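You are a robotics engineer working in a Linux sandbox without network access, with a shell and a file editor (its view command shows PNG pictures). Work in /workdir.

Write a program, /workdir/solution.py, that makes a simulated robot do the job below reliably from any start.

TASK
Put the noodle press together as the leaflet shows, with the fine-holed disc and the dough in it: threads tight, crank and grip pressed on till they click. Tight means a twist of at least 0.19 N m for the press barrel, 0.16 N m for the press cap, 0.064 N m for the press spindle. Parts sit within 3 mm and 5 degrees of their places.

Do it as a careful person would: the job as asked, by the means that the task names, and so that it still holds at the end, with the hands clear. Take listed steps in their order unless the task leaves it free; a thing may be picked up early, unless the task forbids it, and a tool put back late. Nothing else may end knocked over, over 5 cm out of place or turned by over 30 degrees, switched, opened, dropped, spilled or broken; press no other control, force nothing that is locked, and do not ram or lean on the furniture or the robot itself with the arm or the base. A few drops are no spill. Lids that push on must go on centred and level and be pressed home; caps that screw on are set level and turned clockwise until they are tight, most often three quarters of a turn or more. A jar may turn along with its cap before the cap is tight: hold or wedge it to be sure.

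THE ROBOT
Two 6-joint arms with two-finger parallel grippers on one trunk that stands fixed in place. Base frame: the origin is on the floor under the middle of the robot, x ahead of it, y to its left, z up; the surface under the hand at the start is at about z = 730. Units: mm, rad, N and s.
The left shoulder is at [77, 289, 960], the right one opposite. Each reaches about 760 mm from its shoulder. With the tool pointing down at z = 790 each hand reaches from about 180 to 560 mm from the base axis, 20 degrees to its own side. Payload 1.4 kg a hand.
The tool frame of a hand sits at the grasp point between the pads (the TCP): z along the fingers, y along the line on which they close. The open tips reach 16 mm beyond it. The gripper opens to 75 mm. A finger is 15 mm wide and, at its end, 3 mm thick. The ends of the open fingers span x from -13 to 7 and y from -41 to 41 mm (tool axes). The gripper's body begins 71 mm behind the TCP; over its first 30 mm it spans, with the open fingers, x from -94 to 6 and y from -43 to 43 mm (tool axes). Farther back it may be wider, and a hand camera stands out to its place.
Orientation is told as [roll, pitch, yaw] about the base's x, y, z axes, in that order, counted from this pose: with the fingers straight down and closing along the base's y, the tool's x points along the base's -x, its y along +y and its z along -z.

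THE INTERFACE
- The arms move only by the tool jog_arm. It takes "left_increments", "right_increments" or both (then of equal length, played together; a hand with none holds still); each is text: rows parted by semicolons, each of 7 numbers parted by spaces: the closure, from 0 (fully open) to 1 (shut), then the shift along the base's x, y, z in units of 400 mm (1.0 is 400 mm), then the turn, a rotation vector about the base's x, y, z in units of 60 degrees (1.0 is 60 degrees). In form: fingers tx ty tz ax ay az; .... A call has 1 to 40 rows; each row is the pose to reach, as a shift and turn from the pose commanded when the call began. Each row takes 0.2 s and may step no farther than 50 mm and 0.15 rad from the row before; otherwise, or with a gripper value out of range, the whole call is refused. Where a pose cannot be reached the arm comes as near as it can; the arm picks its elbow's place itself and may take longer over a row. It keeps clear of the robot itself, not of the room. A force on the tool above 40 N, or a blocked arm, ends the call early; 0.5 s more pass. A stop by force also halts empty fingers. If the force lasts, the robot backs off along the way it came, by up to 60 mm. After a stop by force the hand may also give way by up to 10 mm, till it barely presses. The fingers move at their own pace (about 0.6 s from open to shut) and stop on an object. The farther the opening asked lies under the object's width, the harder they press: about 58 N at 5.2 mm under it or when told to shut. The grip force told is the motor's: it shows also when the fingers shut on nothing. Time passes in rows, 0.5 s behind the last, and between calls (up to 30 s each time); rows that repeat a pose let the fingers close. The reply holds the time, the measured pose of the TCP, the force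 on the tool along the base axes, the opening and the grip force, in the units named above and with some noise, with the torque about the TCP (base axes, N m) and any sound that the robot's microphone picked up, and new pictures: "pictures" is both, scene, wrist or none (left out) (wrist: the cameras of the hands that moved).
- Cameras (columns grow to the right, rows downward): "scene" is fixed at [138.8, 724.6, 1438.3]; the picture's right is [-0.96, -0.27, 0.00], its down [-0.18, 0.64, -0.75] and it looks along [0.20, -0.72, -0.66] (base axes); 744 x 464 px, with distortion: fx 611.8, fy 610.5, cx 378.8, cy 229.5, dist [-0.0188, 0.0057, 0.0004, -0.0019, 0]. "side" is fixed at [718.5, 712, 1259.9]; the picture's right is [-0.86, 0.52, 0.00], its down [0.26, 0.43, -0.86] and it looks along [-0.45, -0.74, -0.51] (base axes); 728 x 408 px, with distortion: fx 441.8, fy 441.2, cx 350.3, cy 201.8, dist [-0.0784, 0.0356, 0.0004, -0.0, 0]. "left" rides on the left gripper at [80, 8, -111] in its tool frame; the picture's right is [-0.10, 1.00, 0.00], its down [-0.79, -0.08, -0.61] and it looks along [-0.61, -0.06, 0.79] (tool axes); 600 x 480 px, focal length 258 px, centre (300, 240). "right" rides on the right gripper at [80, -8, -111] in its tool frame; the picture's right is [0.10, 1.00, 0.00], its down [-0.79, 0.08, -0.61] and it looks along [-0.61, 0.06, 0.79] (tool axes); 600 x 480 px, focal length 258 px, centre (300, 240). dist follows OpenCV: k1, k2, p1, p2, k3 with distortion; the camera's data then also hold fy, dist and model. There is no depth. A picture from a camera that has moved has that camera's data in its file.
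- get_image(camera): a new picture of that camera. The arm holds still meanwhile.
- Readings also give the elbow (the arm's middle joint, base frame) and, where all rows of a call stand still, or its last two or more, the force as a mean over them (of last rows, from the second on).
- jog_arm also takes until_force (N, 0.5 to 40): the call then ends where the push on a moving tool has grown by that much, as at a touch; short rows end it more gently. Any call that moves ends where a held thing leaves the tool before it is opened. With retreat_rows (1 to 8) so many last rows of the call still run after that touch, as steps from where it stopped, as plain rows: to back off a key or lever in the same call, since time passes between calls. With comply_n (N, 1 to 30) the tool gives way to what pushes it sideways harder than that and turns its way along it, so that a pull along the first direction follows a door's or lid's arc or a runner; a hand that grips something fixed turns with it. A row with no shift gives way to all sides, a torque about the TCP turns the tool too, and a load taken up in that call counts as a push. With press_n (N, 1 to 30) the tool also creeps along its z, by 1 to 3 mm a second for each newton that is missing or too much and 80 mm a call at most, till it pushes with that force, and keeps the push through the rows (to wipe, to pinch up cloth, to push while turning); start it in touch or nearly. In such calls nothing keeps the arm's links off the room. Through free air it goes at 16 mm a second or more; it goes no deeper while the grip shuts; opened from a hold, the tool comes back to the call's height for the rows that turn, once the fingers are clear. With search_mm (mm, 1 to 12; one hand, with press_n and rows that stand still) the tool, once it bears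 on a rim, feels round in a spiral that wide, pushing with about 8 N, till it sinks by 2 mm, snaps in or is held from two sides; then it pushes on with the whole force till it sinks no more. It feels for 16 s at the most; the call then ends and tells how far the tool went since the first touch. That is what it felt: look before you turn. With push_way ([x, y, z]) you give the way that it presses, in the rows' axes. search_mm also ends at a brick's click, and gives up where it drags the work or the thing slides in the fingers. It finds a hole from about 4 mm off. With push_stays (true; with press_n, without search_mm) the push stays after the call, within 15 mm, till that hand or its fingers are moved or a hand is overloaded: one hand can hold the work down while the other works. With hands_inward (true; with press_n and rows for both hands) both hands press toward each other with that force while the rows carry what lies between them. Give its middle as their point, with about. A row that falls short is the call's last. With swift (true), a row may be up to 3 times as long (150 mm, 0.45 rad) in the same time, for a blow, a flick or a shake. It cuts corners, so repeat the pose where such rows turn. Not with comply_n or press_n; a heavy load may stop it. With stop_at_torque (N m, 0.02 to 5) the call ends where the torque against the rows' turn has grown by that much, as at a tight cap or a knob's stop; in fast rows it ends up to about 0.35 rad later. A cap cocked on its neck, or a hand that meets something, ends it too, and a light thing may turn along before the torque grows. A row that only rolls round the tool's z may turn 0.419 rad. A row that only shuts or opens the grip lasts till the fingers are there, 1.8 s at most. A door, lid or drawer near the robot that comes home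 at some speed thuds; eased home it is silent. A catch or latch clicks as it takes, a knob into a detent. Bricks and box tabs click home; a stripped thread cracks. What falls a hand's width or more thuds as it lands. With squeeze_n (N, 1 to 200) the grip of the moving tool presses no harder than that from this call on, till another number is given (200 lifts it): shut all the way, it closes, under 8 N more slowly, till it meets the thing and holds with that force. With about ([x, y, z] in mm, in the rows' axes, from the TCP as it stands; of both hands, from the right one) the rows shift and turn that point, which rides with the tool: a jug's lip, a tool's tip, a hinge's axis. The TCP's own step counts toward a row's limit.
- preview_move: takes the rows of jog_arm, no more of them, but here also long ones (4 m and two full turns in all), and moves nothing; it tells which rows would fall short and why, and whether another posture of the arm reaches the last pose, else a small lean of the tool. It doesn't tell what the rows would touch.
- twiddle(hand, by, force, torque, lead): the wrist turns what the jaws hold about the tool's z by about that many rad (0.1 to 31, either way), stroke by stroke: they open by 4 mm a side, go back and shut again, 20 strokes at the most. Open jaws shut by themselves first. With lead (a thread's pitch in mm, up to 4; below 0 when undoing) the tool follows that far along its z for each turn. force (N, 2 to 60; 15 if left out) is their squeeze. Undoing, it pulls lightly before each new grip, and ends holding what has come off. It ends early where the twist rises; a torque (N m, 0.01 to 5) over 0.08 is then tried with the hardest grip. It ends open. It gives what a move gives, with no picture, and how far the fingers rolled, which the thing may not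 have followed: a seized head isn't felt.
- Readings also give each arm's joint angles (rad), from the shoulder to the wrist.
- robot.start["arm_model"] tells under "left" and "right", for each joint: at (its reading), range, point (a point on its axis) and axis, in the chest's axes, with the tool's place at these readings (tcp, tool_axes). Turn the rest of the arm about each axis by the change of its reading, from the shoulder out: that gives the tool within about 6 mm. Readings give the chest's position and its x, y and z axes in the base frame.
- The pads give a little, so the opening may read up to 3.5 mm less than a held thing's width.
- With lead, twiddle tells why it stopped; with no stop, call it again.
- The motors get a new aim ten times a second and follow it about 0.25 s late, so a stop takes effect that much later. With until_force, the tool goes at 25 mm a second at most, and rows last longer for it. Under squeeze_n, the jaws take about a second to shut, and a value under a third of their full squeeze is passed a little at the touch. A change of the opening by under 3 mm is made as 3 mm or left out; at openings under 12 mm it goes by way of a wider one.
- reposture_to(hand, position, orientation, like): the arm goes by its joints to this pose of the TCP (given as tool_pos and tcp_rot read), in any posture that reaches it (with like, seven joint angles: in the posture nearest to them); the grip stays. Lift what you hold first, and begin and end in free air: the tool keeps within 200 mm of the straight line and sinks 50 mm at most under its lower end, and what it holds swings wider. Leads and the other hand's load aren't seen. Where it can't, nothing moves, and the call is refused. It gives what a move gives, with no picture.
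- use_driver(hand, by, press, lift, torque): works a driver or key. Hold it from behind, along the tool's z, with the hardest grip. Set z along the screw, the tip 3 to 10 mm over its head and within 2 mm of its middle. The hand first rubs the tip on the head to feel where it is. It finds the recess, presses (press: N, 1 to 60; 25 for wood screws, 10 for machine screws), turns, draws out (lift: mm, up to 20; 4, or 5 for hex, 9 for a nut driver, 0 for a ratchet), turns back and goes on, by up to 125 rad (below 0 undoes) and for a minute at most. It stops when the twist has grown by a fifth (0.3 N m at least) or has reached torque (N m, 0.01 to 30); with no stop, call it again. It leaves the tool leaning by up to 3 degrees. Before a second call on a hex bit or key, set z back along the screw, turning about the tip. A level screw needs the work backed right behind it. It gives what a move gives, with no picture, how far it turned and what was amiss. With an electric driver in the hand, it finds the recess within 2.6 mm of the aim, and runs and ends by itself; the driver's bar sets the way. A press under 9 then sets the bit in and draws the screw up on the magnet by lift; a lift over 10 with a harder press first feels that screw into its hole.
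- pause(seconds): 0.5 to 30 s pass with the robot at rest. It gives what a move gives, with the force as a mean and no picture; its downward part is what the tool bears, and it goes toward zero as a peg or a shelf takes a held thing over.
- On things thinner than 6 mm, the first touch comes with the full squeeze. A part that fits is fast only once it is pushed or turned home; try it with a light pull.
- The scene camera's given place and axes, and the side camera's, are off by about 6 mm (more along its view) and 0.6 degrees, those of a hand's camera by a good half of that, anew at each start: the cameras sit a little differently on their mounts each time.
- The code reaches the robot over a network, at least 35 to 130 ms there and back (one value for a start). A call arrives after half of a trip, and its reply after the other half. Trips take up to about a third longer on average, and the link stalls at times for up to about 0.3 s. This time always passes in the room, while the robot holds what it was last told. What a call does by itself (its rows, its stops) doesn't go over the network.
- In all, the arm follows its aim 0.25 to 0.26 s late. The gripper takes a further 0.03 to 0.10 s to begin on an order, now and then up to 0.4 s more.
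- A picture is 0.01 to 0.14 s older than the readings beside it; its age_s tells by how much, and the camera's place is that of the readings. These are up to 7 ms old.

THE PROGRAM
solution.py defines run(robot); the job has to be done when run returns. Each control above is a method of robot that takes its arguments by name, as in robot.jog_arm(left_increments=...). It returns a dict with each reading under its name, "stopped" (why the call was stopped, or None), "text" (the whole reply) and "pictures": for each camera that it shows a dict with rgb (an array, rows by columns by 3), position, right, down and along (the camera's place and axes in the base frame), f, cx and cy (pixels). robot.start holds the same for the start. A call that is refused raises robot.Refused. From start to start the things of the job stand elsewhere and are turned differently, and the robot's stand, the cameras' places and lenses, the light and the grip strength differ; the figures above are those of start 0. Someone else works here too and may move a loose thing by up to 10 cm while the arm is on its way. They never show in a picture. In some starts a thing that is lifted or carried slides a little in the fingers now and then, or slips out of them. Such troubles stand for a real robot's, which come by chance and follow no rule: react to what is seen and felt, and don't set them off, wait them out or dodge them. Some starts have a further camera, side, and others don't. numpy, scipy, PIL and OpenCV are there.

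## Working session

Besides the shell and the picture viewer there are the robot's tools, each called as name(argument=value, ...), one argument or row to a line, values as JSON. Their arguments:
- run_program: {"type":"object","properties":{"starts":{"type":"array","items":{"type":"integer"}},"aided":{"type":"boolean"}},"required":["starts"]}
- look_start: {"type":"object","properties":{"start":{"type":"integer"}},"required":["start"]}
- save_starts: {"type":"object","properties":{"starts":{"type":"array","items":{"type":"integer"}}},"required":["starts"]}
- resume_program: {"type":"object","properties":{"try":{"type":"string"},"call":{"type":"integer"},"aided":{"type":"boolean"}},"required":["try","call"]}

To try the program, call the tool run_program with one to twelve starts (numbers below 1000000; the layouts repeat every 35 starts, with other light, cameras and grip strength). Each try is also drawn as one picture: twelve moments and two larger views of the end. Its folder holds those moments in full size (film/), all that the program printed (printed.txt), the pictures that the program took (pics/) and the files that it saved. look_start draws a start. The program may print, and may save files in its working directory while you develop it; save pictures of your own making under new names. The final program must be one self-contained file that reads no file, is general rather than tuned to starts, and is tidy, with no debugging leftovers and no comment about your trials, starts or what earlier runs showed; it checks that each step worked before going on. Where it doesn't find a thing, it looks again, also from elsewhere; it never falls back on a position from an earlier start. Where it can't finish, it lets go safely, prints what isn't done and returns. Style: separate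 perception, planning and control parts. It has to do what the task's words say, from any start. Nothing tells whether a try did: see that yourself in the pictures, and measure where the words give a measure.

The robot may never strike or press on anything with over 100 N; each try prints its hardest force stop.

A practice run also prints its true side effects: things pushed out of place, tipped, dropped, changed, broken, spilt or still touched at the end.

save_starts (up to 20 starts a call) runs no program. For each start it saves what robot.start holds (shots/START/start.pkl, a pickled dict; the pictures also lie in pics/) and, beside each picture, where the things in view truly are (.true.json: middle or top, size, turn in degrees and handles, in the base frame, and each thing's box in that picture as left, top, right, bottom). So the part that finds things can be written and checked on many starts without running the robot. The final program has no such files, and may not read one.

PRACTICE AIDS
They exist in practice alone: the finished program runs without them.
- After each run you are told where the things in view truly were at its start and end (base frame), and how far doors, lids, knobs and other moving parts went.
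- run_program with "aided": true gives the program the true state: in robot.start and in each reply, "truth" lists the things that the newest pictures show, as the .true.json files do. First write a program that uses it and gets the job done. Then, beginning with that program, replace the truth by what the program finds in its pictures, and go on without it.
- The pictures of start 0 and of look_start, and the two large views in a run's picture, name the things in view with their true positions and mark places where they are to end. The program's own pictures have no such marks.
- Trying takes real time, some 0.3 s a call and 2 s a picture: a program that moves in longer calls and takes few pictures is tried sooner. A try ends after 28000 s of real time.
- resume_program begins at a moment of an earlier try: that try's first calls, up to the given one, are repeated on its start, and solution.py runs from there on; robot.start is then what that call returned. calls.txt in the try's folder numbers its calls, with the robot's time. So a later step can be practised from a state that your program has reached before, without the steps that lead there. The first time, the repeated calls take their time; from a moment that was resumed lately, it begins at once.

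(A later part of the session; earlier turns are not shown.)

```bash
cd /workdir; cat src/46_steps.py src/50_hand.py
```

```text
# =============================================================================
# Planning: the steps of the work, and the place for it
# =============================================================================

TURNER, HOLDER = "right", "left"
PIN = np.array([53.0, 0.0, 0.0])
# The wrist's reading (N m) at which the last twist leaves every thread well over what is asked, its own friction aside.
LAST_TWIST = 0.4


@dataclass
class Thread:
    """How a part is screwed on: the hold for it, the twist asked (N m), and a squeeze that slips at about twice that.

    The open jaws are over the part when drawn back by clear.
    """

    hold: Hold
    twist: float
    squeeze: float
    pitch: float
    clear: float


@dataclass
class Step:
    """How a part joins the press. The heights are those of its underside over the ring's.

    It first meets the press at mouth, the hand brings it down to entry, and it is home at seat.
    There at least the share likeness of its edges shows.
    """

    name: str
    mouth: float
    entry: float
    seat: float
    thread: Thread = None
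    clicks: bool = False
    likeness: float = 0.45
    usable: object = None

    def scene(self, home):
        """The middle and the size of what a camera has to see while the part goes in: the mouth, and brass below it."""
        lower = max(self.mouth - 200, 0)
        return at_height(home, BOARD_TOP + self.mouth - lower)[:3, 3], 60 + 0.4 * lower


STEPS = (
    Step("disc", 19.0, 27.0, 4.8, likeness=0.65),
    Step("barrel", 19.0, 15.0, 7.3, Thread(Hold(50, 95, 3, 0), 0.19, 18, 3.0, 52), usable=lambda hold: abs(hold.tilt) < 0.7),
    Step("dough", 117.3, 62.0, 6.5, likeness=0.6, usable=lambda hold: hold.height > 60),
    Step("piston", 117.3, 104.0, 88.3, usable=lambda hold: hold.width < 20),
    Step("cap", 117.3, 114.0, 107.0, Thread(Hold(57.5, 8.5, 10, 0), 0.16, 14, 3.0, 40), usable=lambda hold: hold.width > 50),
    Step("spindle", 137.0, 131.0, 114.0, Thread(Hold(21.2, 103, 3, 0), 0.064, 16, 4.0, 25)),
    Step("crank", 233.0, 226.0, 222.5, clicks=True),
    Step("grip", 250.5, 238.0, 228.5, clicks=True, usable=lambda hold: abs(hold.tilt) < 1.0),
)
LOOSE = ("barrel", "dough", "piston", "cap", "grip")
# The space that the press and the hand on its handle take up, in the ring's frame.
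WORK_SPACE = Shape(Lathe([(0, -15), (62, -15), (62, 260), (0, 260)]), Block([0, -36, -15], [185, 36, 45]),
                   Block([60, -42, 22], [300, 42, 45]), Block([40, -75, 45], [300, 75, 200]))
ROOMY_WORK_SPACE = Shape(Lathe([(0, -15), (85, -15), (85, 100), (0, 100)]), Block([0, -55, -15], [290, 55, 100]))


def press_shape(places):
    """The ring with the parts that are on it, whose poses are given in its frame."""
    shape = SHAPES["ring"]
    for name, where in places.items():
        if name != "dough":
            shape = shape.joined(SHAPES[name], where)
    return shape


def places_for(step, places):
    """Where the step's part may be home, in the ring's frame; the leaflet's way first."""
    if step.name == "crank":
        yaws = heading(places["spindle"][:3, 0]) + np.pi / 2 * np.arange(4)
        return [upright(step.seat * Z, yaw) for yaw in yaws[np.argsort(np.cos(yaws))]]
    return [upright(step.seat * Z + (places["crank"][:3, :3] @ PIN if step.name == "grip" else 0))]


class SitePlanner:
    """Finds where the press is best put together, and how the hands can work on it there."""

    CLEARING = 25.0

    def __init__(self, room, grasps):
        self.room, self.grasps = room, grasps

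    def end_stands(self, step, ring, places):
        """Stands from which the step's part can be let down into the press."""
        lowest = max(step.entry, step.mouth - 8)
        return [self.grasps.stand(step.name, ring @ at_height(where, lowest), -60.0 * rank,
                                  (TURNER,) if step.clicks else SIDES, rise=step.mouth + 14 - lowest, close=("ring",), usable=step.usable)
                for rank, where in enumerate(places_for(step, places))]

    def watched_release(self, step, transfer, ends, opening, cargo):
        """The goal and the tool's pose there that suit both the carrying hand and the one that looks on."""
        best, most = (transfer.goal, transfer.release), -np.inf
        for score, goal, tool in self.grasps.releases(PARTS[step.name], transfer, ends)[:12]:
            carrier = Posture(self.room.chains[transfer.side].ik(shifted(tool, 20 * Z)), opening, cargo)
            views = viewpoints(self.room, *step.scene(goal), {other_side(transfer.side): carrier}, WATCH_DIP, swing_way(tool))
            worth = score + (views[0][0] + min(len(views), 4) if views else -100)
            if worth > most:
                best, most = (goal, tool), worth
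        return best

    def spot_for_disc(self, site):
        """The pose of the ring at which a hand best brings the disc to it: where it is, the site, or elsewhere."""
        things, ring = self.room.things, self.room.things["ring"]
        options = [(0, ring.pose), (0, site)]
        options += [(stand.merit - 30, stand.pose) for stand in self.grasps.relays("ring", False)[:30] if stand.best > -20]
        start, worths = self.grasps.present_stand("disc"), []
        for merit, where in options:
            things["ring"] = Thing(ring.shape, where)
            worths.append(merit + self.grasps.links(PARTS["disc"], [start] + self.end_stands(STEPS[0], where, {}))[0, 1])
        things["ring"] = ring
        return options[np.argmax(worths)][1]

    def press_hold(self, side, part, frame=np.eye(4), others=None):
        """The score, the hold and the grasp by which a hand best takes the press at a part, whose pose in it is frame."""
        press = self.room.things["ring"]
        thing = Thing(press.shape.moved(inverse(frame)), press.pose @ frame)
        scores = self.grasps.rate(side, "ring", part, thing, 5, others=others)
        hold, spin = np.unravel_index(scores.argmax(), scores.shape)
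        return scores.max(), part.holds[hold], frame @ part.grasps[hold, spin]

    def rim_holds(self):
        """The best side, hold and grasp for the top of the ring's wall, in each of three directions."""
        scores = np.array([self.grasps.rate(side, "ring", RIM, self.room.things["ring"], 10) for side in SIDES])
        out = []
        for sector in range(3):
            these = np.where((RIM.spins + 0.01) % np.pi // (np.pi / 3) == sector, scores, -np.inf)
            side, hold, spin = np.unravel_index(these.argmax(), these.shape)
            if np.isfinite(these.max()):
                out.append((SIDES[side], RIM.holds[hold], RIM.grasps[hold, spin]))
        return out

    def stroke(self, hold, centre, others):
        """The first and last yaw of the widest clockwise turn that the turning hand can make round a part."""
        chain = self.room.chains[TURNER]
        yaws = heading(centre - chain.base) + np.arange(2.0, -2.0, -0.1)
        q = chain.ik(pose(centre) @ hold.grasps(yaws))
        free = self.room.clearance(TURNER, Posture(q, hold.jaws), skip=("ring",), others=others) >= 3 * self.room.TIGHT
        runs, count = ndimage.label(free & (chain.room(q) > 0.13))
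        widest = yaws[runs == 1 + np.bincount(runs, minlength=2)[1:].argmax()] if count else yaws[:1]
        return widest[0], widest[-1]

    def intruders(self, site):
        """The things that lie in the work space of a site."""
        return [name for name, thing in self.room.things.items()
                if name != "ring" and WORK_SPACE.distance(place(inverse(site) @ thing.pose, thing.shape.corners)).min() < 0]

    def site(self, steps):
        """The best pose of the ring for these steps, and the loose parts that have to make room for it."""
        room, things = self.room, self.room.things
        bases = {side: room.chains[side].base for side in SIDES}
        options, present = [], things["ring"].pose
        for site in [present] + [upright(spot, yaw) for spot in self.grasps.spots(15) for yaw in np.radians(np.arange(50, 126, 12))]:
            reach, span = (np.linalg.norm(site[:2, 3] - bases[side][:2]) for side in (TURNER, HOLDER))
            if 215 < reach < 365 and span < 690:
                inside = self.intruders(site)
                merit = (20 * (site is present) - max(reach - 290, 250 - reach, 0) / 4 - max(span - 560, 0) / 8
                         - 8 * abs(heading(site[:3, 0]) - 1.3))
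                options.append((merit - self.CLEARING * len(inside), site, [name for name in inside if name in LOOSE]))
        chosen = []
        for option in sorted(options, key=lambda option: -option[0]):
            if len(chosen) < 16 and all(np.hypot(*np.multiply(gap(option[1], other[1]), (1, 70))) > 35 for other in chosen):
                chosen.append(option)
        try:
            worths = []
            for merit, site, in_the_way in chosen:
                room.things = {name: thing for name, thing in things.items() if name not in in_the_way}
                worths.append(merit + self._worth(site, steps, in_the_way))
        finally:
            room.things = things
        return chosen[np.argmax(worths)][1:]

    def _worth(self, site, steps, in_the_way):
        """How well, with the ring at a site, the hands can hold it, turn the threads and take up the parts.

        Loose parts that the press would hem in are added to in_the_way.
        """
        room, places = self.room, {}
        worth = -200.0 * (room.footing(Thing(SHAPES["ring"], site), ("ring",)) < 14)
        for step in STEPS:
            if step in steps and step.name in room.things:
                room.things.pop("ring", None)
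                freely = self.grasps.present_stand(step.name).best
                room.things["ring"] = Thing(press_shape(places), site)
                loss = max(freely, -60) - max(self.grasps.present_stand(step.name).best, -60)
                if loss > self.CLEARING and step.name in LOOSE:
                    in_the_way.append(step.name)
                worth -= min(loss, self.CLEARING) if step.name in LOOSE else 2 * loss
                del room.things[step.name]
            if step in steps and step.thread:
                room.things["ring"] = Thing(press_shape(places), site)
                score, hold, grasp = self.press_hold(HOLDER, HANDLE)
                others = Posture(room.chains[HOLDER].ik(site @ grasp), hold.jaws)
                first, last = self.stroke(step.thread.hold, site[:3, 3] + step.mouth * Z, others)
                worth += max(score, -100) / 2 + 4 * (first - last) - 60 * (first - last < 1.0)
            places[step.name] = places_for(step, places)[0]
        return worth
# =============================================================================
# Control: moving one hand
# =============================================================================

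class Hand:
    """An arm with its gripper and camera, moved in terms of where the tool truly is.

    Friction makes each joint rest a dead band behind its command; lead is how far the command is ahead
    of the joint, and play the way that the joint moved last.
    """

    DEAD_BAND = np.array([5, 15.5, 9.5, 12, 7.5, 8.5]) * 1e-3
    STIFFNESS = np.array([75, 75, 75, 20, 20, 20.0])
    IDLE, RUN_UP = 7e-4, 0.018
    ROW_SHIFT, ROW_TURN, MOST_ROWS = 45.0, 0.14, 40

    def __init__(self, robot, side, calibration):
        self.robot, self.side, self.calibration = robot, side, calibration
        self.chain = calibration.chains[side]
        self.lead, self.play = np.zeros(6), np.zeros(6)
        self.closure, self.hold, self.cargo, self.fell_short = 0.0, None, None, False
        self.read(robot.start)

    def read(self, reply):
        self.reply, self.fell_short = reply, False
        self.q = np.array(reply[self.side + "_joint angles"])[Chain.MOVING]
        finer = self.chain.ik(read_pose(reply, self.side))
        if np.all(np.abs(finer - self.q) < 0.01):
            self.q = (self.q + finer) / 2
        self.opening, self.pinch = reply[self.side + "_grip_width"], reply[self.side + "_gripper_force"]
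        self.force = np.array(reply[self.side + "_ft_force"])
        self.torque = np.array(reply[self.side + "_wrist_torque"])

    @property
    def joints(self):
        return self.q + self.calibration.bend(self.side, self.q, self.play)

    @property
    def pose(self):
        return self.chain.fk(self.joints)

    @property
    def posture(self):
        return Posture(self.joints, self.opening, self.cargo)

    @property
    def hindered(self):
        """Whether some row of the last move was out of reach."""
        return "out of reach" in self.reply["text"]

    @property
    def heard_click(self):
        """Whether the microphone picked up a catch during the last move."""
        sounds = self.reply["text"].partition("heard:")[2]
        return "snap" in sounds or "click" in sounds

    def shot(self):
        picture = self.robot.get_image(camera=self.side)["pictures"][self.side]
        shot = Shot(self.side, picture, self.q, self.play, self.opening)
        shot.mask_hand(self.calibration.mount(self.side))
        self.calibration.locate(shot)
        shot.mask_platform()
        return shot

    def jog(self, commands, closure=None, **options):
        """Sends commanded poses (as the motors read them), one a row."""
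        self.closure = self.closure if closure is None else closure
        start = self.chain.fk(self.q + self.lead)
        rows = np.c_[np.full(len(commands), self.closure), (commands[:, :3, 3] - start[:3, 3]) / 400,
                     turn_vector(commands[:, :3, :3] @ start[:3, :3].T) / np.radians(60)]
        text = ";".join(" ".join("%.6f" % value for value in row) for row in rows)
        reply = self.robot.jog_arm(**{self.side + "_increments": text, "pictures": "none", **options})
        self.read(reply)
        return reply

    def stay(self, rows, closure=None, **options):
        """Rows that stand still, for the fingers or for pressing."""
        return self.jog(np.tile(self.chain.fk(self.q + self.lead), (rows, 1, 1)), closure, **options)

    def follow(self, path, closure=None, rest=0, touch=False, **options):
        """Goes through true joint angles, one a row. Returns the last reply; early, if it was stopped.

        With touch, what the joints fall short by counts as pressing on something and not as sag.
        """
        path = list(path)
        limits = np.array([self.ROW_SHIFT, self.ROW_TURN]) * (3 if options.get("swift") else 1)
        while True:
            true, q, lead, play, run = self.joints, self.q, self.lead, self.play, np.zeros(6)
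            commands = [self.chain.fk(q + lead)]
            while path and len(commands) < self.MOST_ROWS - 6 - rest:
                target = path.pop(0)
                moving = np.abs(target - true) > self.IDLE
                way = np.where(moving, np.sign(target - true), play)
                run = np.where(way == play, run, 0) + moving * np.abs(target - true)
                true, play = np.where(moving, target, true), way
                q = np.where(moving, true - self.calibration.bend(self.side, true, play), q)
                lead = np.where(moving, play * self.DEAD_BAND, lead)
                command = self.chain.fk(q + lead)
                count = int(max(np.divide(gap(commands[-1], command), limits))) + 1
                commands += list(blend(commands[-1], command, np.arange(1, count + 1) / count))
            extra = {} if not path else {"pictures": "none"}
            reply = self.jog(np.array(commands[1:] + commands[-1:] * (0 if path else rest)), closure, **{**options, **extra})
            self.play, self.lead = play, lead + q - self.q
            if not touch:
                self.lead = np.where(run > 0.008, lead, np.clip(self.lead, -1.4 * self.DEAD_BAND, 1.4 * self.DEAD_BAND))
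            self.fell_short = self.hindered and max(np.divide(gap(self.pose, self.chain.fk(true)), (14, 0.08))) > 1
            if reply["stopped"] or self.fell_short:
                self.lead = np.zeros(6)
                return reply
            if not path:
                return reply

    def line(self, target, speed=30.0, start=None):
        """Joint angles on the straight way to a pose, speed mm apart at most."""
        start = self.pose if start is None else start
        distance, angle = gap(start, target)
        count = int(max(distance, 300 * angle) / speed) + 1
        return self.chain.ik(blend(start, target, np.arange(1, count + 1) / count))

    def move(self, target, speed=30.0, **options):
        return self.follow(self.line(target, speed), **options)

    def settle(self, target, point=np.zeros(3), within=0.6, tries=3):
        """Brings a point of the tool's frame exactly to where the target pose has it, from above.

        Small steps stick and slip, so every joint takes a short run-up each time.
        """
        goal = self.chain.ik(target)
        travel = goal - self.chain.ik(shifted(target, 9 * Z))
        way = np.where(travel < 0, -1.0, 1.0)
        run = way * np.maximum(np.abs(travel), self.RUN_UP)
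        for attempt in range(tries):
            self.follow([(self.joints + goal - run) / 2] * (gap(self.pose, target)[0] > 15) + [goal - run] * 2
                        + [goal - run * share for share in (2 / 3, 1 / 3, 0)])
            miss = (place(self.pose, point[None]) - place(target, point[None]))[0]
            if self.reply["stopped"] or (np.hypot(miss[0], miss[1]) < within * (1 + 0.1 * attempt) and abs(miss[2]) < 3 * within):
                break

    def set_jaws(self, opening, squeeze=200.0, rows=2):
        return self.stay(rows, 1 - opening / FULL_OPENING, squeeze_n=squeeze)

    def swing(self, centre, angle, sink=0.0, stride=0.2, **options):
        """Turns the tool by an angle about the upright line through centre, and lowers it meanwhile."""
        start = self.pose
        shares = np.linspace(0, 1, int(abs(angle) / stride) + 2)
        tools = np.array([shifted(turned(start, share * angle * Z, centre), -share * sink * Z) for share in shares])
        return self.follow(self.chain.ik(tools), swift=True, **options)

    def push(self, anchor, force, point):
        """Lets the arm, whose motors would rest at anchor, bear on what it touches with a force at a point."""
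        torques = self.chain.torques(self.joints, force, point)
        command = anchor + torques / self.STIFFNESS + np.clip(torques / 0.3, -1, 1) * self.DEAD_BAND
        start = self.q + self.lead
        count = int(np.abs(command - start).max() / 0.03) + 2
        reply = self.jog(self.chain.fk(np.vstack([np.linspace(start, command, count + 1)[1:], command])))
        self.lead = np.zeros(6) if reply["stopped"] else command - self.q
        return reply

    def relax(self):
        """Commands the joints to where they are, so that the arm bears on nothing."""
        return self.push(self.q, np.zeros(3), np.zeros(3))
```

```bash
cd /workdir; cat src/60_mover.py src/62_scout.py
```

```text
# =============================================================================
# Control: moving through the room, taking parts up and setting them down
# =============================================================================

class Trouble(Exception):
    """Something did not go as planned."""


class Moved(Trouble):
    """A thing was found a little way off its place, so that the hand needs a new plan."""


@dataclass
class Cargo(Thing):
    """A part in a hand (its pose is in the tool's frame), the grasp by which it was taken, and how it lay."""

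    name: str
    grasp: np.ndarray
    origin: Thing


class Mover:
    """Moves the hands through the room, and parts with them."""

    def __init__(self, robot, calibration, room, planner):
        self.room, self.planner = room, planner
        self.hands = {side: Hand(robot, side, calibration) for side in SIDES}

    def check(self, hand):
        """Raises Trouble if the hand's last move did not come to its end."""
        stopped = hand.reply["stopped"] or ("out of reach" if hand.fell_short else "")
        if hand.cargo and ("left the tool" in stopped or hand.opening < hand.hold.width - PARTS[hand.cargo.name].give - 6):
            stopped = "the %s slipped out" % hand.cargo.name
            self.room.put(hand.cargo.name, hand.cargo.origin)
            hand.cargo = None
        if stopped:
            raise Trouble("the %s hand was stopped (%s)" % (hand.side, stopped))

    def move(self, hand, tool, speed, **options):
        """Takes the hand straight to a pose nearby."""
        path = hand.line(tool, speed)
        if hand.chain.room(path).min() < 0:
            raise Trouble("the %s hand cannot go straight on" % hand.side)
        hand.follow(path, **options)
        self.check(hand)

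    def way_to(self, hand, tool, opening=None):
        """Joint angles on a free way to a pose, or None; an empty hand is to take the opening meanwhile."""
        self.room.postures = {side: each.posture for side, each in self.hands.items()}
        if opening is not None:
            self.room.postures[hand.side].opening = max(opening, hand.opening)
        return self.room.route(hand.side, hand.chain.ik(tool))

    def travel(self, hand, tool, opening=None, path=None):
        """Takes the hand to a pose on a free way."""
        path = self.way_to(hand, tool, opening) if path is None else path
        if path is None:
            raise Trouble("there is no free way for the %s hand" % hand.side)
        hand.follow(path, None if opening is None else 1 - opening / FULL_OPENING)
        self.check(hand)

    def draw_off(self, hand, tool):
        """Takes the hand straight toward a pose, as far as the arm can go."""
        path = hand.line(tool, 8)
        path = path[np.cumprod(hand.chain.room(path) > 0.04) > 0]
        if len(path) and hand.follow(path)["stopped"]:
            self.check(hand)

    def park(self, *sides):
        for side in sides:
            hand = self.hands[side]
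            tool = hand.chain.fk(self.planner.parked[side].q)
            if gap(hand.pose, tool)[0] > 20:
                self.travel(hand, tool)

    def approach(self, hand, name, part, hold, grasp):
        """Brings the open hand round a part, after a last look at it."""
        thing = self.room.things[name]
        expected, middle = thing.pose, thing.middle
        self.travel(hand, withdrawn(expected @ grasp, self.planner.STAND_OFF), hold.jaws)
        belief = refit(thing, [hand.shot()])
        if belief.match < 0.5:
            raise Trouble("the %s is not where it was" % name)
        thing.pose = belief.pose
        if np.linalg.norm(thing.middle - middle) > 16:
            raise Moved("the %s has moved" % name)
        tool = (unspun(thing.pose, expected) if part.round else thing.pose) @ grasp
        if np.linalg.norm(thing.middle - middle) > 5:
            self.move(hand, withdrawn(tool, self.planner.STAND_OFF), 8)
        self.move(hand, withdrawn(tool, 22), 15)
        hand.hold = hold
        self.move(hand, shifted(tool, -hold.dig * Z), 6, touch=hold.dig > 0)

    def grip(self, hand, name, part, hold, grasp):
        self.approach(hand, name, part, hold, grasp)
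        hand.set_jaws(hold.width - part.give if part.give else 0, part.squeeze, 6)
        if not -4.4 - part.give < hand.opening - hold.width < 2 or hand.pinch < 1.2:
            raise Trouble("the jaws closed to %.0f mm on the %s" % (hand.opening, name))

    def pick(self, name, transfer):
        hand, part = self.hands[transfer.side], PARTS[name]
        self.grip(hand, name, part, transfer.hold, transfer.grasp)
        held, shape = inverse(hand.pose) @ self.room.things[name].pose, SHAPES[name]
        held[1, 3] -= (held @ transfer.grasp)[1, 3]
        if part.give:
            shape = shape.squashed(held[1, :3], (hand.opening + 0.5) / transfer.hold.width)
        hand.cargo = Cargo(shape, held, name, transfer.grasp, self.room.take(name))
        self.move(hand, shifted(hand.pose, part.rise * Z), 8)
        self.look_in_hand(hand)
        return hand

    @staticmethod
    def look_in_hand(hand):
        """Finds how the cargo sits in the fingers."""
        belief, shots = held_belief(hand.pose, hand.cargo, 3.0), [hand.shot()]
        scan_shape(belief, shots, slide_steps(7.5))
        fit_shapes([belief], shots, (5, 3, 2))
        hand.cargo.pose = inverse(hand.pose) @ belief.pose

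    def let_go(self, hand, opening=None):
        """Opens the hand and draws it away."""
        hand.set_jaws(opening or hand.hold.jaws)
        hand.hold = hand.cargo = None
        self.draw_off(hand, withdrawn(hand.pose, self.planner.STAND_OFF))

    def set_down(self, hand, thing, release):
        """Sets the hand's cargo down to lie as thing; release is the tool's pose there if nothing has slid."""
        cargo = hand.cargo
        self.travel(hand, shifted(release @ inverse(cargo.pose @ cargo.grasp), PARTS[cargo.name].rise * Z))
        self.look_in_hand(hand)
        self.move(hand, shifted(release @ inverse(cargo.pose @ cargo.grasp), -3 * Z), 5, touch=True)
        self.room.put(cargo.name, thing)
        self.let_go(hand)

    def fetch(self, name, ends):
        """Takes a part up so that it can go to one of the end stands, if need be after setting it down anew."""
        for _ in range(6):
            transfers = self.planner.transfers(name, ends) or self.planner.transfers(name, ends, tuple(self.room.things))
            if not transfers:
                raise Trouble("no hand can bring the %s to its place" % name)
            self.park(other_side(transfers[0].side))
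            try:
                hand = self.pick(name, transfers[0])
            except Moved:
                continue
            if len(transfers) == 1:
                return hand, transfers[0]
            self.set_down(hand, Thing(SHAPES[name], transfers[0].goal), transfers[0].release)
        raise Trouble("the %s does not come to lie well" % name)

    def shift(self, name, ends):
        """Moves a part to one of the end stands."""
        hand, transfer = self.fetch(name, ends)
        self.set_down(hand, Thing(hand.cargo.origin.shape, transfer.goal), transfer.release)

    def put_back(self, hand):
        """Lifts the cargo clear of everything and lays it where it was taken from."""
        cargo, things = hand.cargo, self.room.things
        points = place(hand.pose @ cargo.pose, cargo.shape.corners)
        lifts = [lift for lift in (15, 40, 65) if all(self.room.from_thing(thing, points + lift * Z, 0.0) > 8 for thing in things.values())]
        self.draw_off(hand, shifted(hand.pose, min(lifts, default=65) * Z))
        self.set_down(hand, cargo.origin, cargo.origin.pose @ cargo.grasp)

    def free_hands(self):
        """Lets go of what the hands grip, puts back what they carry, and parks them."""
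        for hand in sorted(self.hands.values(), key=lambda hand: hand.cargo is not None):
            hand.relax()
            try:
                if hand.cargo:
                    self.put_back(hand)
                else:
                    if hand.hold:
                        self.let_go(hand)
                    self.park(hand.side)
            except Trouble as trouble:
                print("While freeing the hands: %s." % trouble)
            if hand.hold:
                self.let_go(hand)
        try:
            self.park(*SIDES)
        except Trouble:
            self.park(*SIDES[::-1])
# =============================================================================
# Control: looking round
# =============================================================================

class Scout:
    """Takes the hand cameras to where they show things, and keeps the room's list of things true."""

    def __init__(self, mover, calibration):
        self.mover, self.calibration, self.room = mover, calibration, mover.room

    def first_survey(self):
        """Takes pictures all over the workplace and calibrates the arms by them."""
        def glide(hand, q):
            hand.follow(self.room.steps(hand.side, [hand.joints, q], 36))
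            self.mover.check(hand)

        calibration, hands, parked = self.calibration, self.mover.hands, self.mover.planner.parked
        glide(hands["left"], parked["left"].q)
        for side in SIDES[::-1]:
            for tool in survey_poses(hands[side].chain, side):
                glide(hands[side], hands[side].chain.ik(tool))
                calibration.add(hands[side].shot())
            glide(hands[side], parked[side].q)
            calibration.measure_fingers(side)
        calibration.guess_board()
        agreeing = calibration.solve((60, 40, 25, 15, 8, 5, 3, 2, 2))
        if min(agreeing.values()) < 100:
            raise Trouble("the board is not to be seen")
        return calibration.shots

    def survey(self):
        """Takes pictures all over the workplace, each time from somewhat other places."""
        shots, room = [], self.room
        for side in SIDES:
            hand = self.mover.hands[side]
            for tool in survey_poses(hand.chain, side):
                tools = nudged(tool, room.random.normal(0, [20, 20, 15, 0.06, 0.06, 0.12], (20, 6)))
                q = hand.chain.ik(tools)
                good = (room.clearance(side, Posture(q), others=self.mover.hands[other_side(side)].posture) > 2 * room.WIDE) & (strain(q) < 9)
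                if good.any():
                    self.mover.travel(hand, tools[good.argmax()], FULL_OPENING)
                    shots.append(hand.shot())
            self.mover.park(side)
        return shots

    def take_stock(self, shots, names):
        """Finds the named parts in shots and enters them in the room. Returns the names not found."""
        things = self.room.things
        bare = "barrel" in names
        names = [name for name in names if name not in things or not still_there(things[name], shots)]
        if not names:
            return []
        spares = ["spare disc %d" % k for k in range(3) if "disc" in names]
        wanted = ["press" if name == "ring" and not bare else name for name in names] + ["disc"] * len(spares[1:])
        known = [things[name] for name in things if name.removesuffix("'s support") not in names + spares]
        sightings = find_parts(self.calibration.board_pose, shots, wanted, known)
        discs = [sighting for sighting in sightings if sighting.name == "disc"]
        holes = [max(hole_count(disc.pose, shot) for shot in nearest_shots(disc, shots, 2)) for disc in discs]
        found = dict(zip(spares, discs))
        if max(holes, default=0) >= 18:
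            found["disc"] = found.pop(spares[np.argmax(holes)])
        for name in things.keys() & set(spares + names) - {"ring"}:
            self.room.take(name) if name in names else things.pop(name)
        for sighting in sightings:
            if sighting.name == "barrel" and knurl_lead(sighting.pose, nearest_shots(sighting, shots, 4)) < 0:
                sighting.pose = end_for_end(sighting)
            if sighting.name == "dough" and sighting.pose[2, 2] < -0.1:
                sighting.pose = end_for_end(sighting)
            if sighting.name in ("ring", "press"):
                found["ring"] = Thing(things.get("ring", sighting).shape, sighting.pose)
            elif sighting.name != "disc":
                found[sighting.name] = sighting
        for name, thing in found.items():
            self.room.put(name, thing)
        return [name for name in names if name not in found]

    def look_at(self, point, size, sides, dip, across=None):
        """A near picture of what lies within size of a point, by one of these hands; the other one stays where it is."""
        hands = self.mover.hands
        for _, side, tool in viewpoints(self.room, point, size, {side: hands[other_side(side)].posture for side in sides}, dip, across):
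            path = self.mover.way_to(hands[side], tool, FULL_OPENING)
            if path is not None:
                self.mover.travel(hands[side], tool, FULL_OPENING, path)
                return hands[side].shot()
        raise Trouble("no hand can look at %s" % np.rint(point))
```

```bash
cd /workdir; cat src/64_fitter.py src/70_job.py dev/h.py
```

```text
# =============================================================================
# Control: fitting parts to the press
# =============================================================================

class Fitter:
    """Sets parts on the press, screws or presses them home, and checks them."""

    HOVER, HIGH = 3.0, 24.0

    def __init__(self, mover, scout, sites):
        self.mover, self.scout, self.sites = mover, scout, sites
        self.room, self.hands = mover.room, mover.hands
        self.places = {}

    @property
    def ring(self):
        return self.room.things["ring"]

    def note(self, name, where):
        """Records where a part is on the press (in the ring's frame), or with None that it is not on it."""
        self.places = {other: at for other, at in {**self.places, name: where}.items() if at is not None}
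        self.ring.shape = press_shape(self.places)

    def without(self, name):
        """The press without one of its parts."""
        return Thing(press_shape({other: where for other, where in self.places.items() if other != name}), self.ring.pose)

    # ---- setting on

    def set_on(self, step):
        """Brings the step's part into the press's mouth, as the other hand's camera looks on from the side."""
        self.ring.pose = at_height(self.ring.pose, BOARD_TOP)
        ends = self.sites.end_stands(step, self.ring.pose, self.places)
        hand, transfer = self.mover.fetch(step.name, ends)
        goal, release = self.sites.watched_release(step, transfer, ends, hand.opening, hand.cargo)
        home, side = inverse(self.ring.pose) @ goal, other_side(hand.side)
        self.mover.travel(hand, shifted(release @ inverse(hand.cargo.pose @ hand.cargo.grasp), (step.mouth + self.HIGH - home[2, 3]) * Z))
        watch = None
        for twist in (0, 0, -0.07, 0.07):
            if watch is None:
                self.scout.look_at(*step.scene(self.ring.pose @ home), [side], WATCH_DIP, swing_way(hand.pose))
                watch = Watch(hand.cargo, self.ring, step.mouth)
            self._align(step, hand, watch, home @ pose(rotation=turn(twist * Z)))
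            if self._enter(step, hand, watch, home):
                self.mover.park(side)
                watch = None
                if self._send_home(step, hand, home):
                    break
            self.mover.move(hand, shifted(hand.pose, (step.mouth + self.HIGH - self._height(hand)) * Z), 5)
        else:
            raise Trouble("the %s does not go in" % step.name)
        self.note(step.name, at_height(home, step.entry if step.thread else step.seat))
        self.mover.let_go(hand, hand.hold.width + PARTS[step.name].leeway)
        self.mover.park(hand.side)

    def _height(self, hand):
        """How high the cargo's underside is over the ring's."""
        return (inverse(self.ring.pose) @ hand.pose @ hand.cargo.pose)[2, 3]

    def _tool_for(self, hand, home, height):
        """The tool's pose that has the cargo at a height over its home."""
        where = self.ring.pose @ at_height(home, height)
        if PARTS[hand.cargo.name].round:
            where = unspun(where, hand.pose @ hand.cargo.pose)
        return where @ inverse(hand.cargo.pose)

    def _offset(self, step, hand, watch, home, anew=False):
        """The cargo's pose from the press's mouth, as both hands' cameras show it."""
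        for wide in (True,) if anew else (False, True):
            if watch.update(hand.shot(), self.hands[other_side(hand.side)].shot(), wide):
                return inverse(self.ring.pose @ at_height(home, step.mouth)) @ hand.pose @ hand.cargo.pose
        raise Trouble("the %s or the press is not to be seen" % step.name)

    def _align(self, step, hand, watch, home):
        """Brings the cargo, and the fingertips if they are lower, to hover just over the mouth."""
        for attempt in range(8):
            off = self._offset(step, hand, watch, home, attempt == 0)
            tips = place(inverse(hand.cargo.pose), np.vstack(finger_pieces(hand.opening)[:2]))
            hover, aside = self.HOVER - min(tips[:, 2].min(), 0), np.hypot(*off[:2, 3])
            if aside < 0.7 + 0.12 * attempt and abs(off[2, 3] - hover - 0.5) < 2.5:
                return
            hand.settle(self._tool_for(hand, home, step.mouth + hover + 2.5 * (attempt == 0)), hand.cargo.pose[:3, 3])
            self.mover.check(hand)
        if aside > 2.5:
            raise Trouble("the %s cannot be brought over its place" % step.name)

    def _enter(self, step, hand, watch, home):
        """Lets the cargo down a little way, and tells whether it is in the mouth."""
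        depth = min(step.mouth - step.entry, 6)
        if depth <= 0:
            return True
        self.mover.move(hand, shifted(hand.pose, (step.mouth - depth - 4 - self._height(hand)) * Z), 3.5, touch=True, rest=2)
        off = self._offset(step, hand, watch, home)
        return off[2, 3] < -0.45 * depth and np.hypot(*off[:2, 3]) < 3

    def _send_home(self, step, hand, home):
        """Does what the hand can do for a part in the mouth before it lets go, and tells whether that worked."""
        if step.clicks:
            return self._press_home(step, hand)
        if step.entry < step.mouth - 8:
            self.mover.move(hand, self._tool_for(hand, home, step.entry), 5, touch=True)
        return True

    def _press_home(self, step, hand):
        """Pushes the held part down, harder and harder, and tells whether it clicked; off the axis, the handle is held."""
        holder = self._grip_press(HOLDER, HANDLE) if step.name == "grip" else None
        anchor, start, clicked = hand.q, hand.pose @ hand.cargo.pose, False
        for force in np.arange(6, 31, 3):
            now = hand.pose @ hand.cargo.pose
            drift = (now - start)[:3, 3] * [1, 1, 0]
            anchor = anchor + 0.6 * (hand.chain.ik(shifted(hand.pose, -drift)) - hand.joints)
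            sunk = hand.chain.ik(shifted(hand.pose, (start - now)[2, 3] * Z)) - hand.joints
            reply = hand.push(anchor - sunk, -force * Z, now[:3, 3])
            if clicked or reply["stopped"]:
                break
            clicked = hand.heard_click
        clicked |= hand.heard_click
        hand.relax()
        if holder:
            self.mover.let_go(holder)
        return clicked

    # ---- making fast

    def secure(self, step):
        """Makes the step's part fast, and checks that it sits in its place."""
        if step.thread:
            self.screw(step)
        if step.name == "grip":
            self.tighten_up()
        if self.seated(step):
            return
        if step.name == "disc":
            self.sweep_in()
        if not self.seated(step):
            raise Trouble("the %s does not sit in its place" % step.name)

    def sweep_in(self):
        """Closes the fingertips just over the ring's rim, from several sides, to sweep in a disc that lies on it."""
        self.ring.pose = at_height(self.ring.pose, BOARD_TOP)
        for side, hold, grasp in self.sites.rim_holds():
            hand = self.hands[side]
            self.mover.park(other_side(side))
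            self.mover.approach(hand, "ring", RIM, hold, grasp)
            start = hand.pose
            for rise in np.arange(1.5, 12, 1.5):
                hand.set_jaws(50.5, RIM.squeeze)
                if hand.opening < 57:
                    break
                hand.set_jaws(70)
                self.mover.move(hand, shifted(start, rise * Z), 1.0)
            self.mover.let_go(hand)

    def _grip_press(self, side, part, frame=np.eye(4)):
        """Grips the press where it stands, by one of a part's holds, whose frame is given in the ring's."""
        hand, before = self.hands[side], self.ring.pose
        for _ in range(3):
            self.ring.pose = at_height(self.ring.pose, BOARD_TOP)
            score, hold, grasp = self.sites.press_hold(side, part, frame, self.hands[other_side(side)].posture)
            if np.isfinite(score):
                with suppress(Moved):
                    self.mover.grip(hand, "ring", part, hold, grasp)
                    self.ring.pose = self.ring.pose if side == TURNER else before
                    return hand
        raise Trouble("the %s hand cannot take hold of the press" % side)

    def tighten_up(self):
        """Twists the crank's hub, and with it all threads, for pressing on the crank may have eased the spindle."""
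        self.mover.park(TURNER)
        holder = self._grip_press(HOLDER, HANDLE)
        hand = self._grip_press(TURNER, PARTS["crank"], self.places["crank"])
        start = hand.pose
        for _ in range(25):
            hand.swing(self.ring.pose[:3, 3], -0.07, touch=True, rest=2)
            self.mover.check(hand)
            if hand.torque[2] > LAST_TWIST:
                break
        tight, moved = hand.torque[2] > LAST_TWIST, turn((heading(hand.pose[:3, 1]) - heading(start[:3, 1]) + 0.02) * Z)
        for name in ("spindle", "crank", "grip"):
            self.note(name, pose(rotation=moved) @ self.places[name])
        self.mover.let_go(hand)
        self.mover.let_go(holder)
        if not tight:
            raise Trouble("the spindle does not become tight again")

    def screw(self, step):
        """Turns the step's part, stroke by stroke, till the fingers slip on it; the other hand holds the handle."""
        thread, hand = step.thread, self.hands[TURNER]
        self.mover.park(TURNER)
        holder = self._grip_press(HOLDER, HANDLE)
        first, last = self.sites.stroke(thread.hold, self._foot(step), holder.posture)

        def tool(yaw):
            return pose(self._foot(step)) @ thread.hold.grasps(np.array([yaw]))[0]

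        def yaw_now():
            return (first + last) / 2 + wrap(heading(-hand.pose[:3, 0]) - (first + last) / 2)

        self.mover.travel(hand, withdrawn(tool(first), thread.clear), FULL_OPENING)
        self._follow_press(hand.shot(), 24)
        self.mover.move(hand, withdrawn(tool(first), thread.clear), 8)
        hand.hold, left = thread.hold, 2 * np.pi * (2 + 1.5 * (step.entry - step.seat) / thread.pitch)
        while left > 0:
            self._follow_press(hand.shot())
            self.mover.move(hand, tool(first), 10)
            if hand.hindered and first - last > 1:
                first -= 0.25
                continue
            hand.set_jaws(0, thread.squeeze, 1)
            if abs(hand.opening + 1 - thread.hold.width) > 3:
                raise Trouble("the jaws closed to %.0f mm on the %s" % (hand.opening, step.name))
            sink = min(thread.pitch * (first - last) / (2 * np.pi), self.places[step.name][2, 3] - step.seat)
            reply = hand.swing(self._foot(step), last - yaw_now(), sink, touch=True, rest=1, stop_at_torque=1.15 * thread.twist)
            left -= first - yaw_now()
            if hand.hindered:
                last = min(last + 0.25, first - 0.8)
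            if reply["stopped"] and "torque" not in reply["stopped"]:
                self.mover.check(hand)
            if reply["stopped"] and yaw_now() - last > 0.45 and self._wring(hand, step):
                break
            hand.set_jaws(thread.hold.jaws)
            self.note(step.name, shifted(self.places[step.name], -sink * (first - yaw_now()) / (first - last) * Z))
            hand.follow(hand.chain.ik(np.array([tool(yaw) for yaw in np.linspace(yaw_now(), first, 16)])), swift=True)
            if hand.reply["stopped"]:
                self.mover.check(hand)
            first = min(first, yaw_now() - 0.2) if hand.hindered else first
        else:
            raise Trouble("the %s does not become tight" % step.name)
        self.note(step.name, at_height(self.places[step.name], step.seat))
        if step.name == "spindle":
            hand.set_jaws(thread.hold.jaws + 16)
            self._read_square(step, hand, [tool(yaw) for yaw in np.linspace(first, last, 5)[1:-1]])
        self.mover.let_go(hand)
        self.mover.let_go(holder)

    def _foot(self, step):
        """The middle of the underside of the step's part, which is on the press."""
        return (self.ring.pose @ self.places[step.name])[:3, 3]

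    def _follow_press(self, shot, reach=10):
        """Finds anew where the press stands, from above."""
        top = self.ring.shape.corners[:, 2].max()
        belief = find_press(Thing(self.ring.shape, at_height(self.ring.pose, BOARD_TOP)), shot, top, reach=reach)
        if belief.match < 0.5:
            raise Trouble("the press is not to be seen")
        self.ring.pose = levelled(belief.pose, top)

    def _read_square(self, step, hand, tools):
        """Notes how the square on the spindle's head stands, as it looks from these poses of the open hand."""
        turns = []
        for tool in tools:
            hand.follow(self.room.steps(hand.side, [hand.joints, hand.chain.ik(tool)]))
            self.mover.check(hand)
            shot = hand.shot()
            self._follow_press(shot)
            turns.append(np.exp(4j * square_heading(pose(self._foot(step)), shot)[0]))
        turns = np.array(turns)
        agreeing = turns[np.abs(np.angle(turns / turns.sum())) <= max(0.3, np.median(np.abs(np.angle(turns / turns.sum()))))]
        self.note(step.name, upright(step.seat * Z, np.angle(agreeing.sum()) / 4 - heading(self.ring.pose[:3, 0])))

    def _wring(self, hand, step):
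        """A short, slow turn; tells whether the twist at its end is well over what is asked."""
        hand.swing(self._foot(step), -0.45, stride=0.07, touch=True, rest=2)
        self.mover.check(hand)
        return hand.torque[2] > 0.08 + 1.25 * step.thread.twist

    # ---- checking

    def seated(self, step):
        """Whether the step's part is seen in its place; for the dough, which is lost in the dark barrel, whether it is gone in."""
        if step.name == "dough":
            return self.inspect(step, step.entry, 15) is None
        off = self.inspect(step, self.places[step.name][2, 3], 10)
        return off is not None and np.abs(off[:3, 3]).max() < 3.5 and angle_between(off[:3, 2], Z) < np.radians(5)

    def inspect(self, step, height, reach):
        """Looks from two sides for the step's part within reach of a height. Returns its pose from its home, or None."""
        home, below = at_height(self.places[step.name], step.seat), self.without(step.name)
        top = step.seat + SHAPES[step.name].corners[:, 2].max()
        inside = step.name in ("disc", "dough", "piston")
        size = 0 if inside else min(top / 2, 60)
        point = (self.ring.pose @ at_height(home, top - size))[:3, 3]
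        self.mover.park(HOLDER)
        shots = [self.scout.look_at(point, size + 25, [TURNER], 1.25 if inside else 0.8)]
        self.mover.park(TURNER)
        shots.append(self.scout.look_at(point, size + 25, SIDES, 1.0 if inside else 0.45, point - shots[0].camera[:3, 3]))
        whole = find_press(self.ring, shots[0], top)
        register(shots[1], Thing(whole.shape, whole.pose), 24)
        press = press_belief(Thing(below.shape, whole.pose), top, 2)
        part = Belief(SHAPES[step.name], whole.pose @ at_height(home, height), [1.2, 1.2, 4, 0.04, 0.04, 0.2 if step.name == "crank" else 0.01])
        scan_shape(part, shots, np.outer(np.arange(-reach, reach + 0.1), [0, 0, 1, 0, 0, 0]), [(press.shape, press.pose)])
        fit_shapes([part, press], shots, (5, 3, 2), shakes=[0, 1.5])
        if press.match < 0.5:
            raise Trouble("the press is not where it was")
        self.ring.pose = levelled(press.pose, top)
        if part.match < step.likeness:
            return None
        found = inverse(press.pose) @ part.pose
        self.note(step.name, upright(at_height(home, found[2, 3])[:3, 3], heading(found[:3, 0])))
        return inverse(home) @ found
# =============================================================================
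# The job
# =============================================================================

class Job:
    """Goes through the leaflet's steps, and looks round anew whenever one of them goes wrong."""

    ATTEMPTS = 6

    def __init__(self, robot):
        self.refusal = robot.Refused
        calibration = Calibration(robot.start)
        self.room = Room(calibration)
        self.grasps = GraspPlanner(self.room)
        self.sites = SitePlanner(self.room, self.grasps)
        self.mover = Mover(robot, calibration, self.room, self.grasps)
        self.scout = Scout(self.mover, calibration)
        self.fitter = Fitter(self.mover, self.scout, self.sites)
        self.steps, self.site = list(STEPS), None

    def run(self):
        try:
            self.find_things(shots=self.scout.first_survey())
            self.carry_on()
            print("The noodle press is put together.")
        except (Trouble, self.refusal) as trouble:
            print("Giving up: %s. Not done: %s." % (trouble, ", ".join(step.name for step in self.steps) or "nothing"))
            self.tidy_up()

    def carry_on(self):
        while self.steps:
            self.insist(self.steps[0])
            self.steps.pop(0)
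        self.mover.park(*SIDES)

    def tidy_up(self):
        try:
            self.mover.free_hands()
        except (Trouble, self.refusal) as trouble:
            print("While letting go:", trouble)

    def find_things(self, maybe=None, shots=None):
        """Finds the press and the parts that are still to be put on; the one named maybe need not be found."""
        names = ["ring"] + [step.name for step in self.steps]
        for _ in range(3):
            missing = [name for name in self.scout.take_stock(shots or self.scout.survey(), names) if name != maybe]
            if not missing:
                return
            shots = None
        raise Trouble("the %s is nowhere to be seen" % " and the ".join(missing))

    def insist(self, step):
        for attempt in range(self.ATTEMPTS):
            try:
                if attempt:
                    self.recover(step)
                return self.do(step)
            except (Trouble, self.refusal) as trouble:
                print("Trouble with the %s: %s." % (step.name, trouble))
        raise Trouble("the %s could not be put on" % step.name)

    def recover(self, step):
        """Frees the hands and looks round. If the step's part lies nowhere else, it is taken to be on the press."""
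        fitter, things, name = self.fitter, self.room.things, step.name
        self.mover.free_hands()
        self.site = None
        self.find_things(name)
        if name in things and np.linalg.norm((things[name].middle - fitter.ring.pose[:3, 3])[:2]) > 20:
            fitter.note(name, None)
        else:
            things.pop(name, None)
            guess = at_height(places_for(step, fitter.places)[0], step.entry if step.thread else step.seat)
            fitter.note(name, fitter.places.get(name, guess))

    def do(self, step):
        if step.name not in self.fitter.places:
            self.prepare(step)
            self.fitter.set_on(step)
        elif step.thread or step.clicks:
            self.clear(self.fitter.ring.pose)
        self.fitter.secure(step)

    def prepare(self, step):
        """Makes room for the work and, as long as it is bare, brings the ring to where the step can be done."""
        ring = self.fitter.ring
        if "barrel" in self.fitter.places:
            return self.clear(ring.pose)
        if self.site is None:
            self.site, in_the_way = self.sites.site(STEPS[1:])
            self.clear(self.site, in_the_way)
        where = self.sites.spot_for_disc(self.site) if step.name == "disc" else self.site
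        distance, angle = gap(where, ring.pose)
        if distance > 14 or angle > 0.14:
            self.mover.shift("ring", [self.grasps.stand("ring", where)])

    def clear(self, site, names=None):
        """Moves the named parts, or else the loose ones in its work space, away from a site."""
        things = self.room.things
        for name in [name for name in self.sites.intruders(site) if name in LOOSE] if names is None else names:
            things["work space"] = Thing(ROOMY_WORK_SPACE, site)
            ends = [stand for flat in PARTS[name].lies for stand in self.grasps.relays(name, flat)]
            del things["work space"]
            self.mover.shift(name, ends)


def run(robot):
    Job(robot).run()
# harness for the whole job: logging, fit pictures, marks (pickled Job) ; STATE resumes
import io
NAMES={'ring':'press ring','disc':'fine-holed disc','barrel':'press barrel','dough':'dough roll','piston':'press piston','cap':'press cap','spindle':'press spindle','crank':'press crank','grip':'wooden crank grip'}
rad=np.radians; REC=[None]; FITS=[]; JOB=[None]; LOG=open('log.txt','w'); T0=time.time()
def log(*a): print(REC[0].n,*a,file=LOG,flush=True)
_print=print
def print(*a,**k):
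    _print(*a,**k)
    if 'file' not in k: _print(REC[0].n,'PRINT',*a,file=LOG,flush=True)
def shape_name(sh): return next((k for k,v in SHAPES.items() if v.solids[0].__dict__.get('table',v.solids[0]) is sh.solids[0].__dict__.get('table',sh.solids[0]) or k=='crank' and len(sh.holes)),'x')
def tr(*ns): return '; '.join('%s %s y%s t%s %s'%((n,)+tuple(REC[0].truth[NAMES[n]][k] for k in('centre','yaw','tilt','foot_top_z'))) for n in ns if NAMES[n] in REC[0].truth).replace('.0','')
def extra(r): return [l[:150] for l in r['text'].split('\n') if not any(l.startswith(k) for k in('t:','left_','right_','chest','left joints','right joints','stops so'))]
def st(H): return '%s pos %s F %s T %s w %s gf %s %s'%(H.side,H.pose[:3,3].round(1),H.force,H.torque,H.opening,H.reply[H.side+'_gripper_force'],extra(H.reply))
_fit=fit_shapes; QUIET=[0]
def fit_shapes(bs,shots,reaches=(7,3,2),screens=(),shakes=None):
    pre=[(b.pose,b.spread,b.pivot,b.step) for b in bs]
    cams=_fit(bs,shots,reaches,screens,shakes)
    if QUIET[0]: return cams
    n=REC[0].n; label='_'.join(shape_name(b.shape) for b in bs)
    cv2.imwrite('v%03d_%s.jpg'%(n,label),np.hstack([overlay(x,bs,c,screens) for x,c in zip(shots,cams)]))
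    FITS.append(dumps(dict(n=n,label=label,shots=[dict(pack(x),free=np.packbits(x.free),frame=np.packbits(x.frame)) for x in shots],cams=cams,bs=bs,pre=pre,screens=screens,reaches=reaches,shakes=shakes,truth=dict(REC[0].truth))))
    for b in bs: log('   fit',shape_name(b.shape),b.step[:3].round(1),np.degrees(b.step[3:]).round(1),'m %.2f s %.2f'%(b.match,b.seen))
    return cams
def hook(cls,name,before=None,after=None):
    f=getattr(cls,name)
    def g(s,*a,**k):
        if before: before(s,*a,**k)
        r=f(s,*a,**k)
        if after: after(s,r,*a,**k)
        return r
    setattr(cls,name,g)
def mark(name):
    j=JOB[0]; j.room.calibration.shots=[]; j.room.calibration.finger_pixels={}
    for h in j.mover.hands.values(): h.reply={k:v for k,v in h.reply.items() if k not in('pictures','truth','arm_model')}
    open('state_%s.txt'%name,'w').write(base64.b64encode(dumps((REC[0].n,j))).decode()); log('MARK',name,'t %.0f wall %.0f'%(max(h.reply['t'] for h in j.mover.hands.values()),time.time()-T0))
def _stock(s,r,shots,names):
    QUIET[0]=0; log('stock missing',r,{n:(t.middle.round().astype(int).tolist(),round(float(t.score),2)) for n,t in s.room.things.items() if hasattr(t,'score')})
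def _pre_stock(s,shots,names):
    QUIET[0]=1
    if REC[0].n>60: open('stock%d.pkl'%REC[0].n,'wb').write(dumps(([pack(x) for x in shots],names,s.room.things,s.calibration.board_pose,dict(REC[0].truth))))
hook(Scout,'take_stock',_pre_stock,_stock)
hook(GraspPlanner,'transfers',None,lambda s,T,name,*a:log('plan',name,[(t.side,int(round(np.degrees(t.hold.tilt))),t.hold.width,t.goal[:3,3].round().astype(int).tolist(),round(t.goal[2,2])) for t in T]))
hook(SitePlanner,'site',None,lambda s,r,*a:log('site',r[0][:2,3].round(),'%.0f'%np.degrees(heading(r[0][:3,0])),r[1]))
hook(SitePlanner,'stroke',None,lambda s,r,h,c,o:None)
hook(Mover,'pick',None,lambda s,h,name,t:log('picked',st(h),tr(name)))
hook(Mover,'set_down',None,lambda s,r,h,g,*a:log('set down',g.pose[:3,3].round()))
hook(Fitter,'_offset',None,lambda s,o,step,h,*a,**k:log('  off',o[:3,3].round(1),np.degrees(turn_vector(o[:3,:3])).round(1),'F',h.force,tr(step.name,*{'disc':['ring'],'barrel':['ring'],'crank':['spindle'],'spindle':['cap'],'grip':['crank']}.get(step.name,['barrel']))))
hook(Fitter,'_enter',lambda s,step,*a:mark(step.name+'_over'),lambda s,r,step,h,*a:log('enter',r,st(h)))
hook(Hand,'swing',None,lambda s,r,c,a,*x,**k:log('  swing %.1f'%a,st(s)))
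hook(Hand,'push',None,lambda s,r,a,f,p:log('  push %.0f'%-f[2],st(s)))
hook(Fitter,'_follow_press',None,lambda s,r,*a:log('  press',s.ring.pose[:3,3].round(1),'%.1f'%list(s.places.values())[-1][2,3],tr(list(s.places)[-1],'ring')))
hook(Fitter,'tighten_up',lambda s:mark('tighten'))
hook(Fitter,'_read_square',None,lambda s,r,*a:log('square %.1f'%np.degrees(heading((s.ring.pose@s.places['spindle'])[:3,0])),tr('spindle')))
hook(Fitter,'screw',lambda s,step:mark(step.name+'_on'))
hook(Fitter,'inspect',None,lambda s,o,step,*a:log('inspect',step.name,None if o is None else (o[:3,3].round(1),np.degrees(turn_vector(o[:3,:3])).round(1),'yaw %.1f'%np.degrees(heading((s.ring.pose@s.places[step.name])[:3,0]))),tr(step.name,'ring')))
hook(Job,'insist',lambda s,step:mark(step.name))
MOST_TROUBLES=3; TROUBLES=[0]
hook(Fitter,'_send_home',lambda s,step,*a:mark(step.name+'_in'))
hook(Fitter,'sweep_in',None,lambda s,r:log('swept',tr('disc','ring')))
class Enough(Exception): pass
def _count(s,step):
    TROUBLES[0]+=1
    if TROUBLES[0]>MOST_TROUBLES: raise Enough
hook(Job,'recover',_count)
def run(robot):
    REC[0]=r=Rec(robot)
    try:
        if robot.start['t']>1:
            r.n,JOB[0]=min((loads(base64.b64decode(x)) for x in STATES),key=lambda x:abs(max(h.reply['t'] for h in x[1].mover.hands.values())-robot.start['t'])); JOB[0].refusal=robot.Refused
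            try: (globals().get('script') or Job.carry_on)(JOB[0])
            except Trouble as e: print('Gave up',e)
        else: JOB[0]=Job(r); JOB[0].run()
    except Enough: log('ENOUGH')
    except Exception:
        import traceback; log(traceback.format_exc()); _print('CRASH',traceback.format_exc().splitlines()[-1])
    finally: r.save(); pickle.dump(FITS,open('fits.pkl','wb')); log('END wall %.0f'%(time.time()-T0))
```

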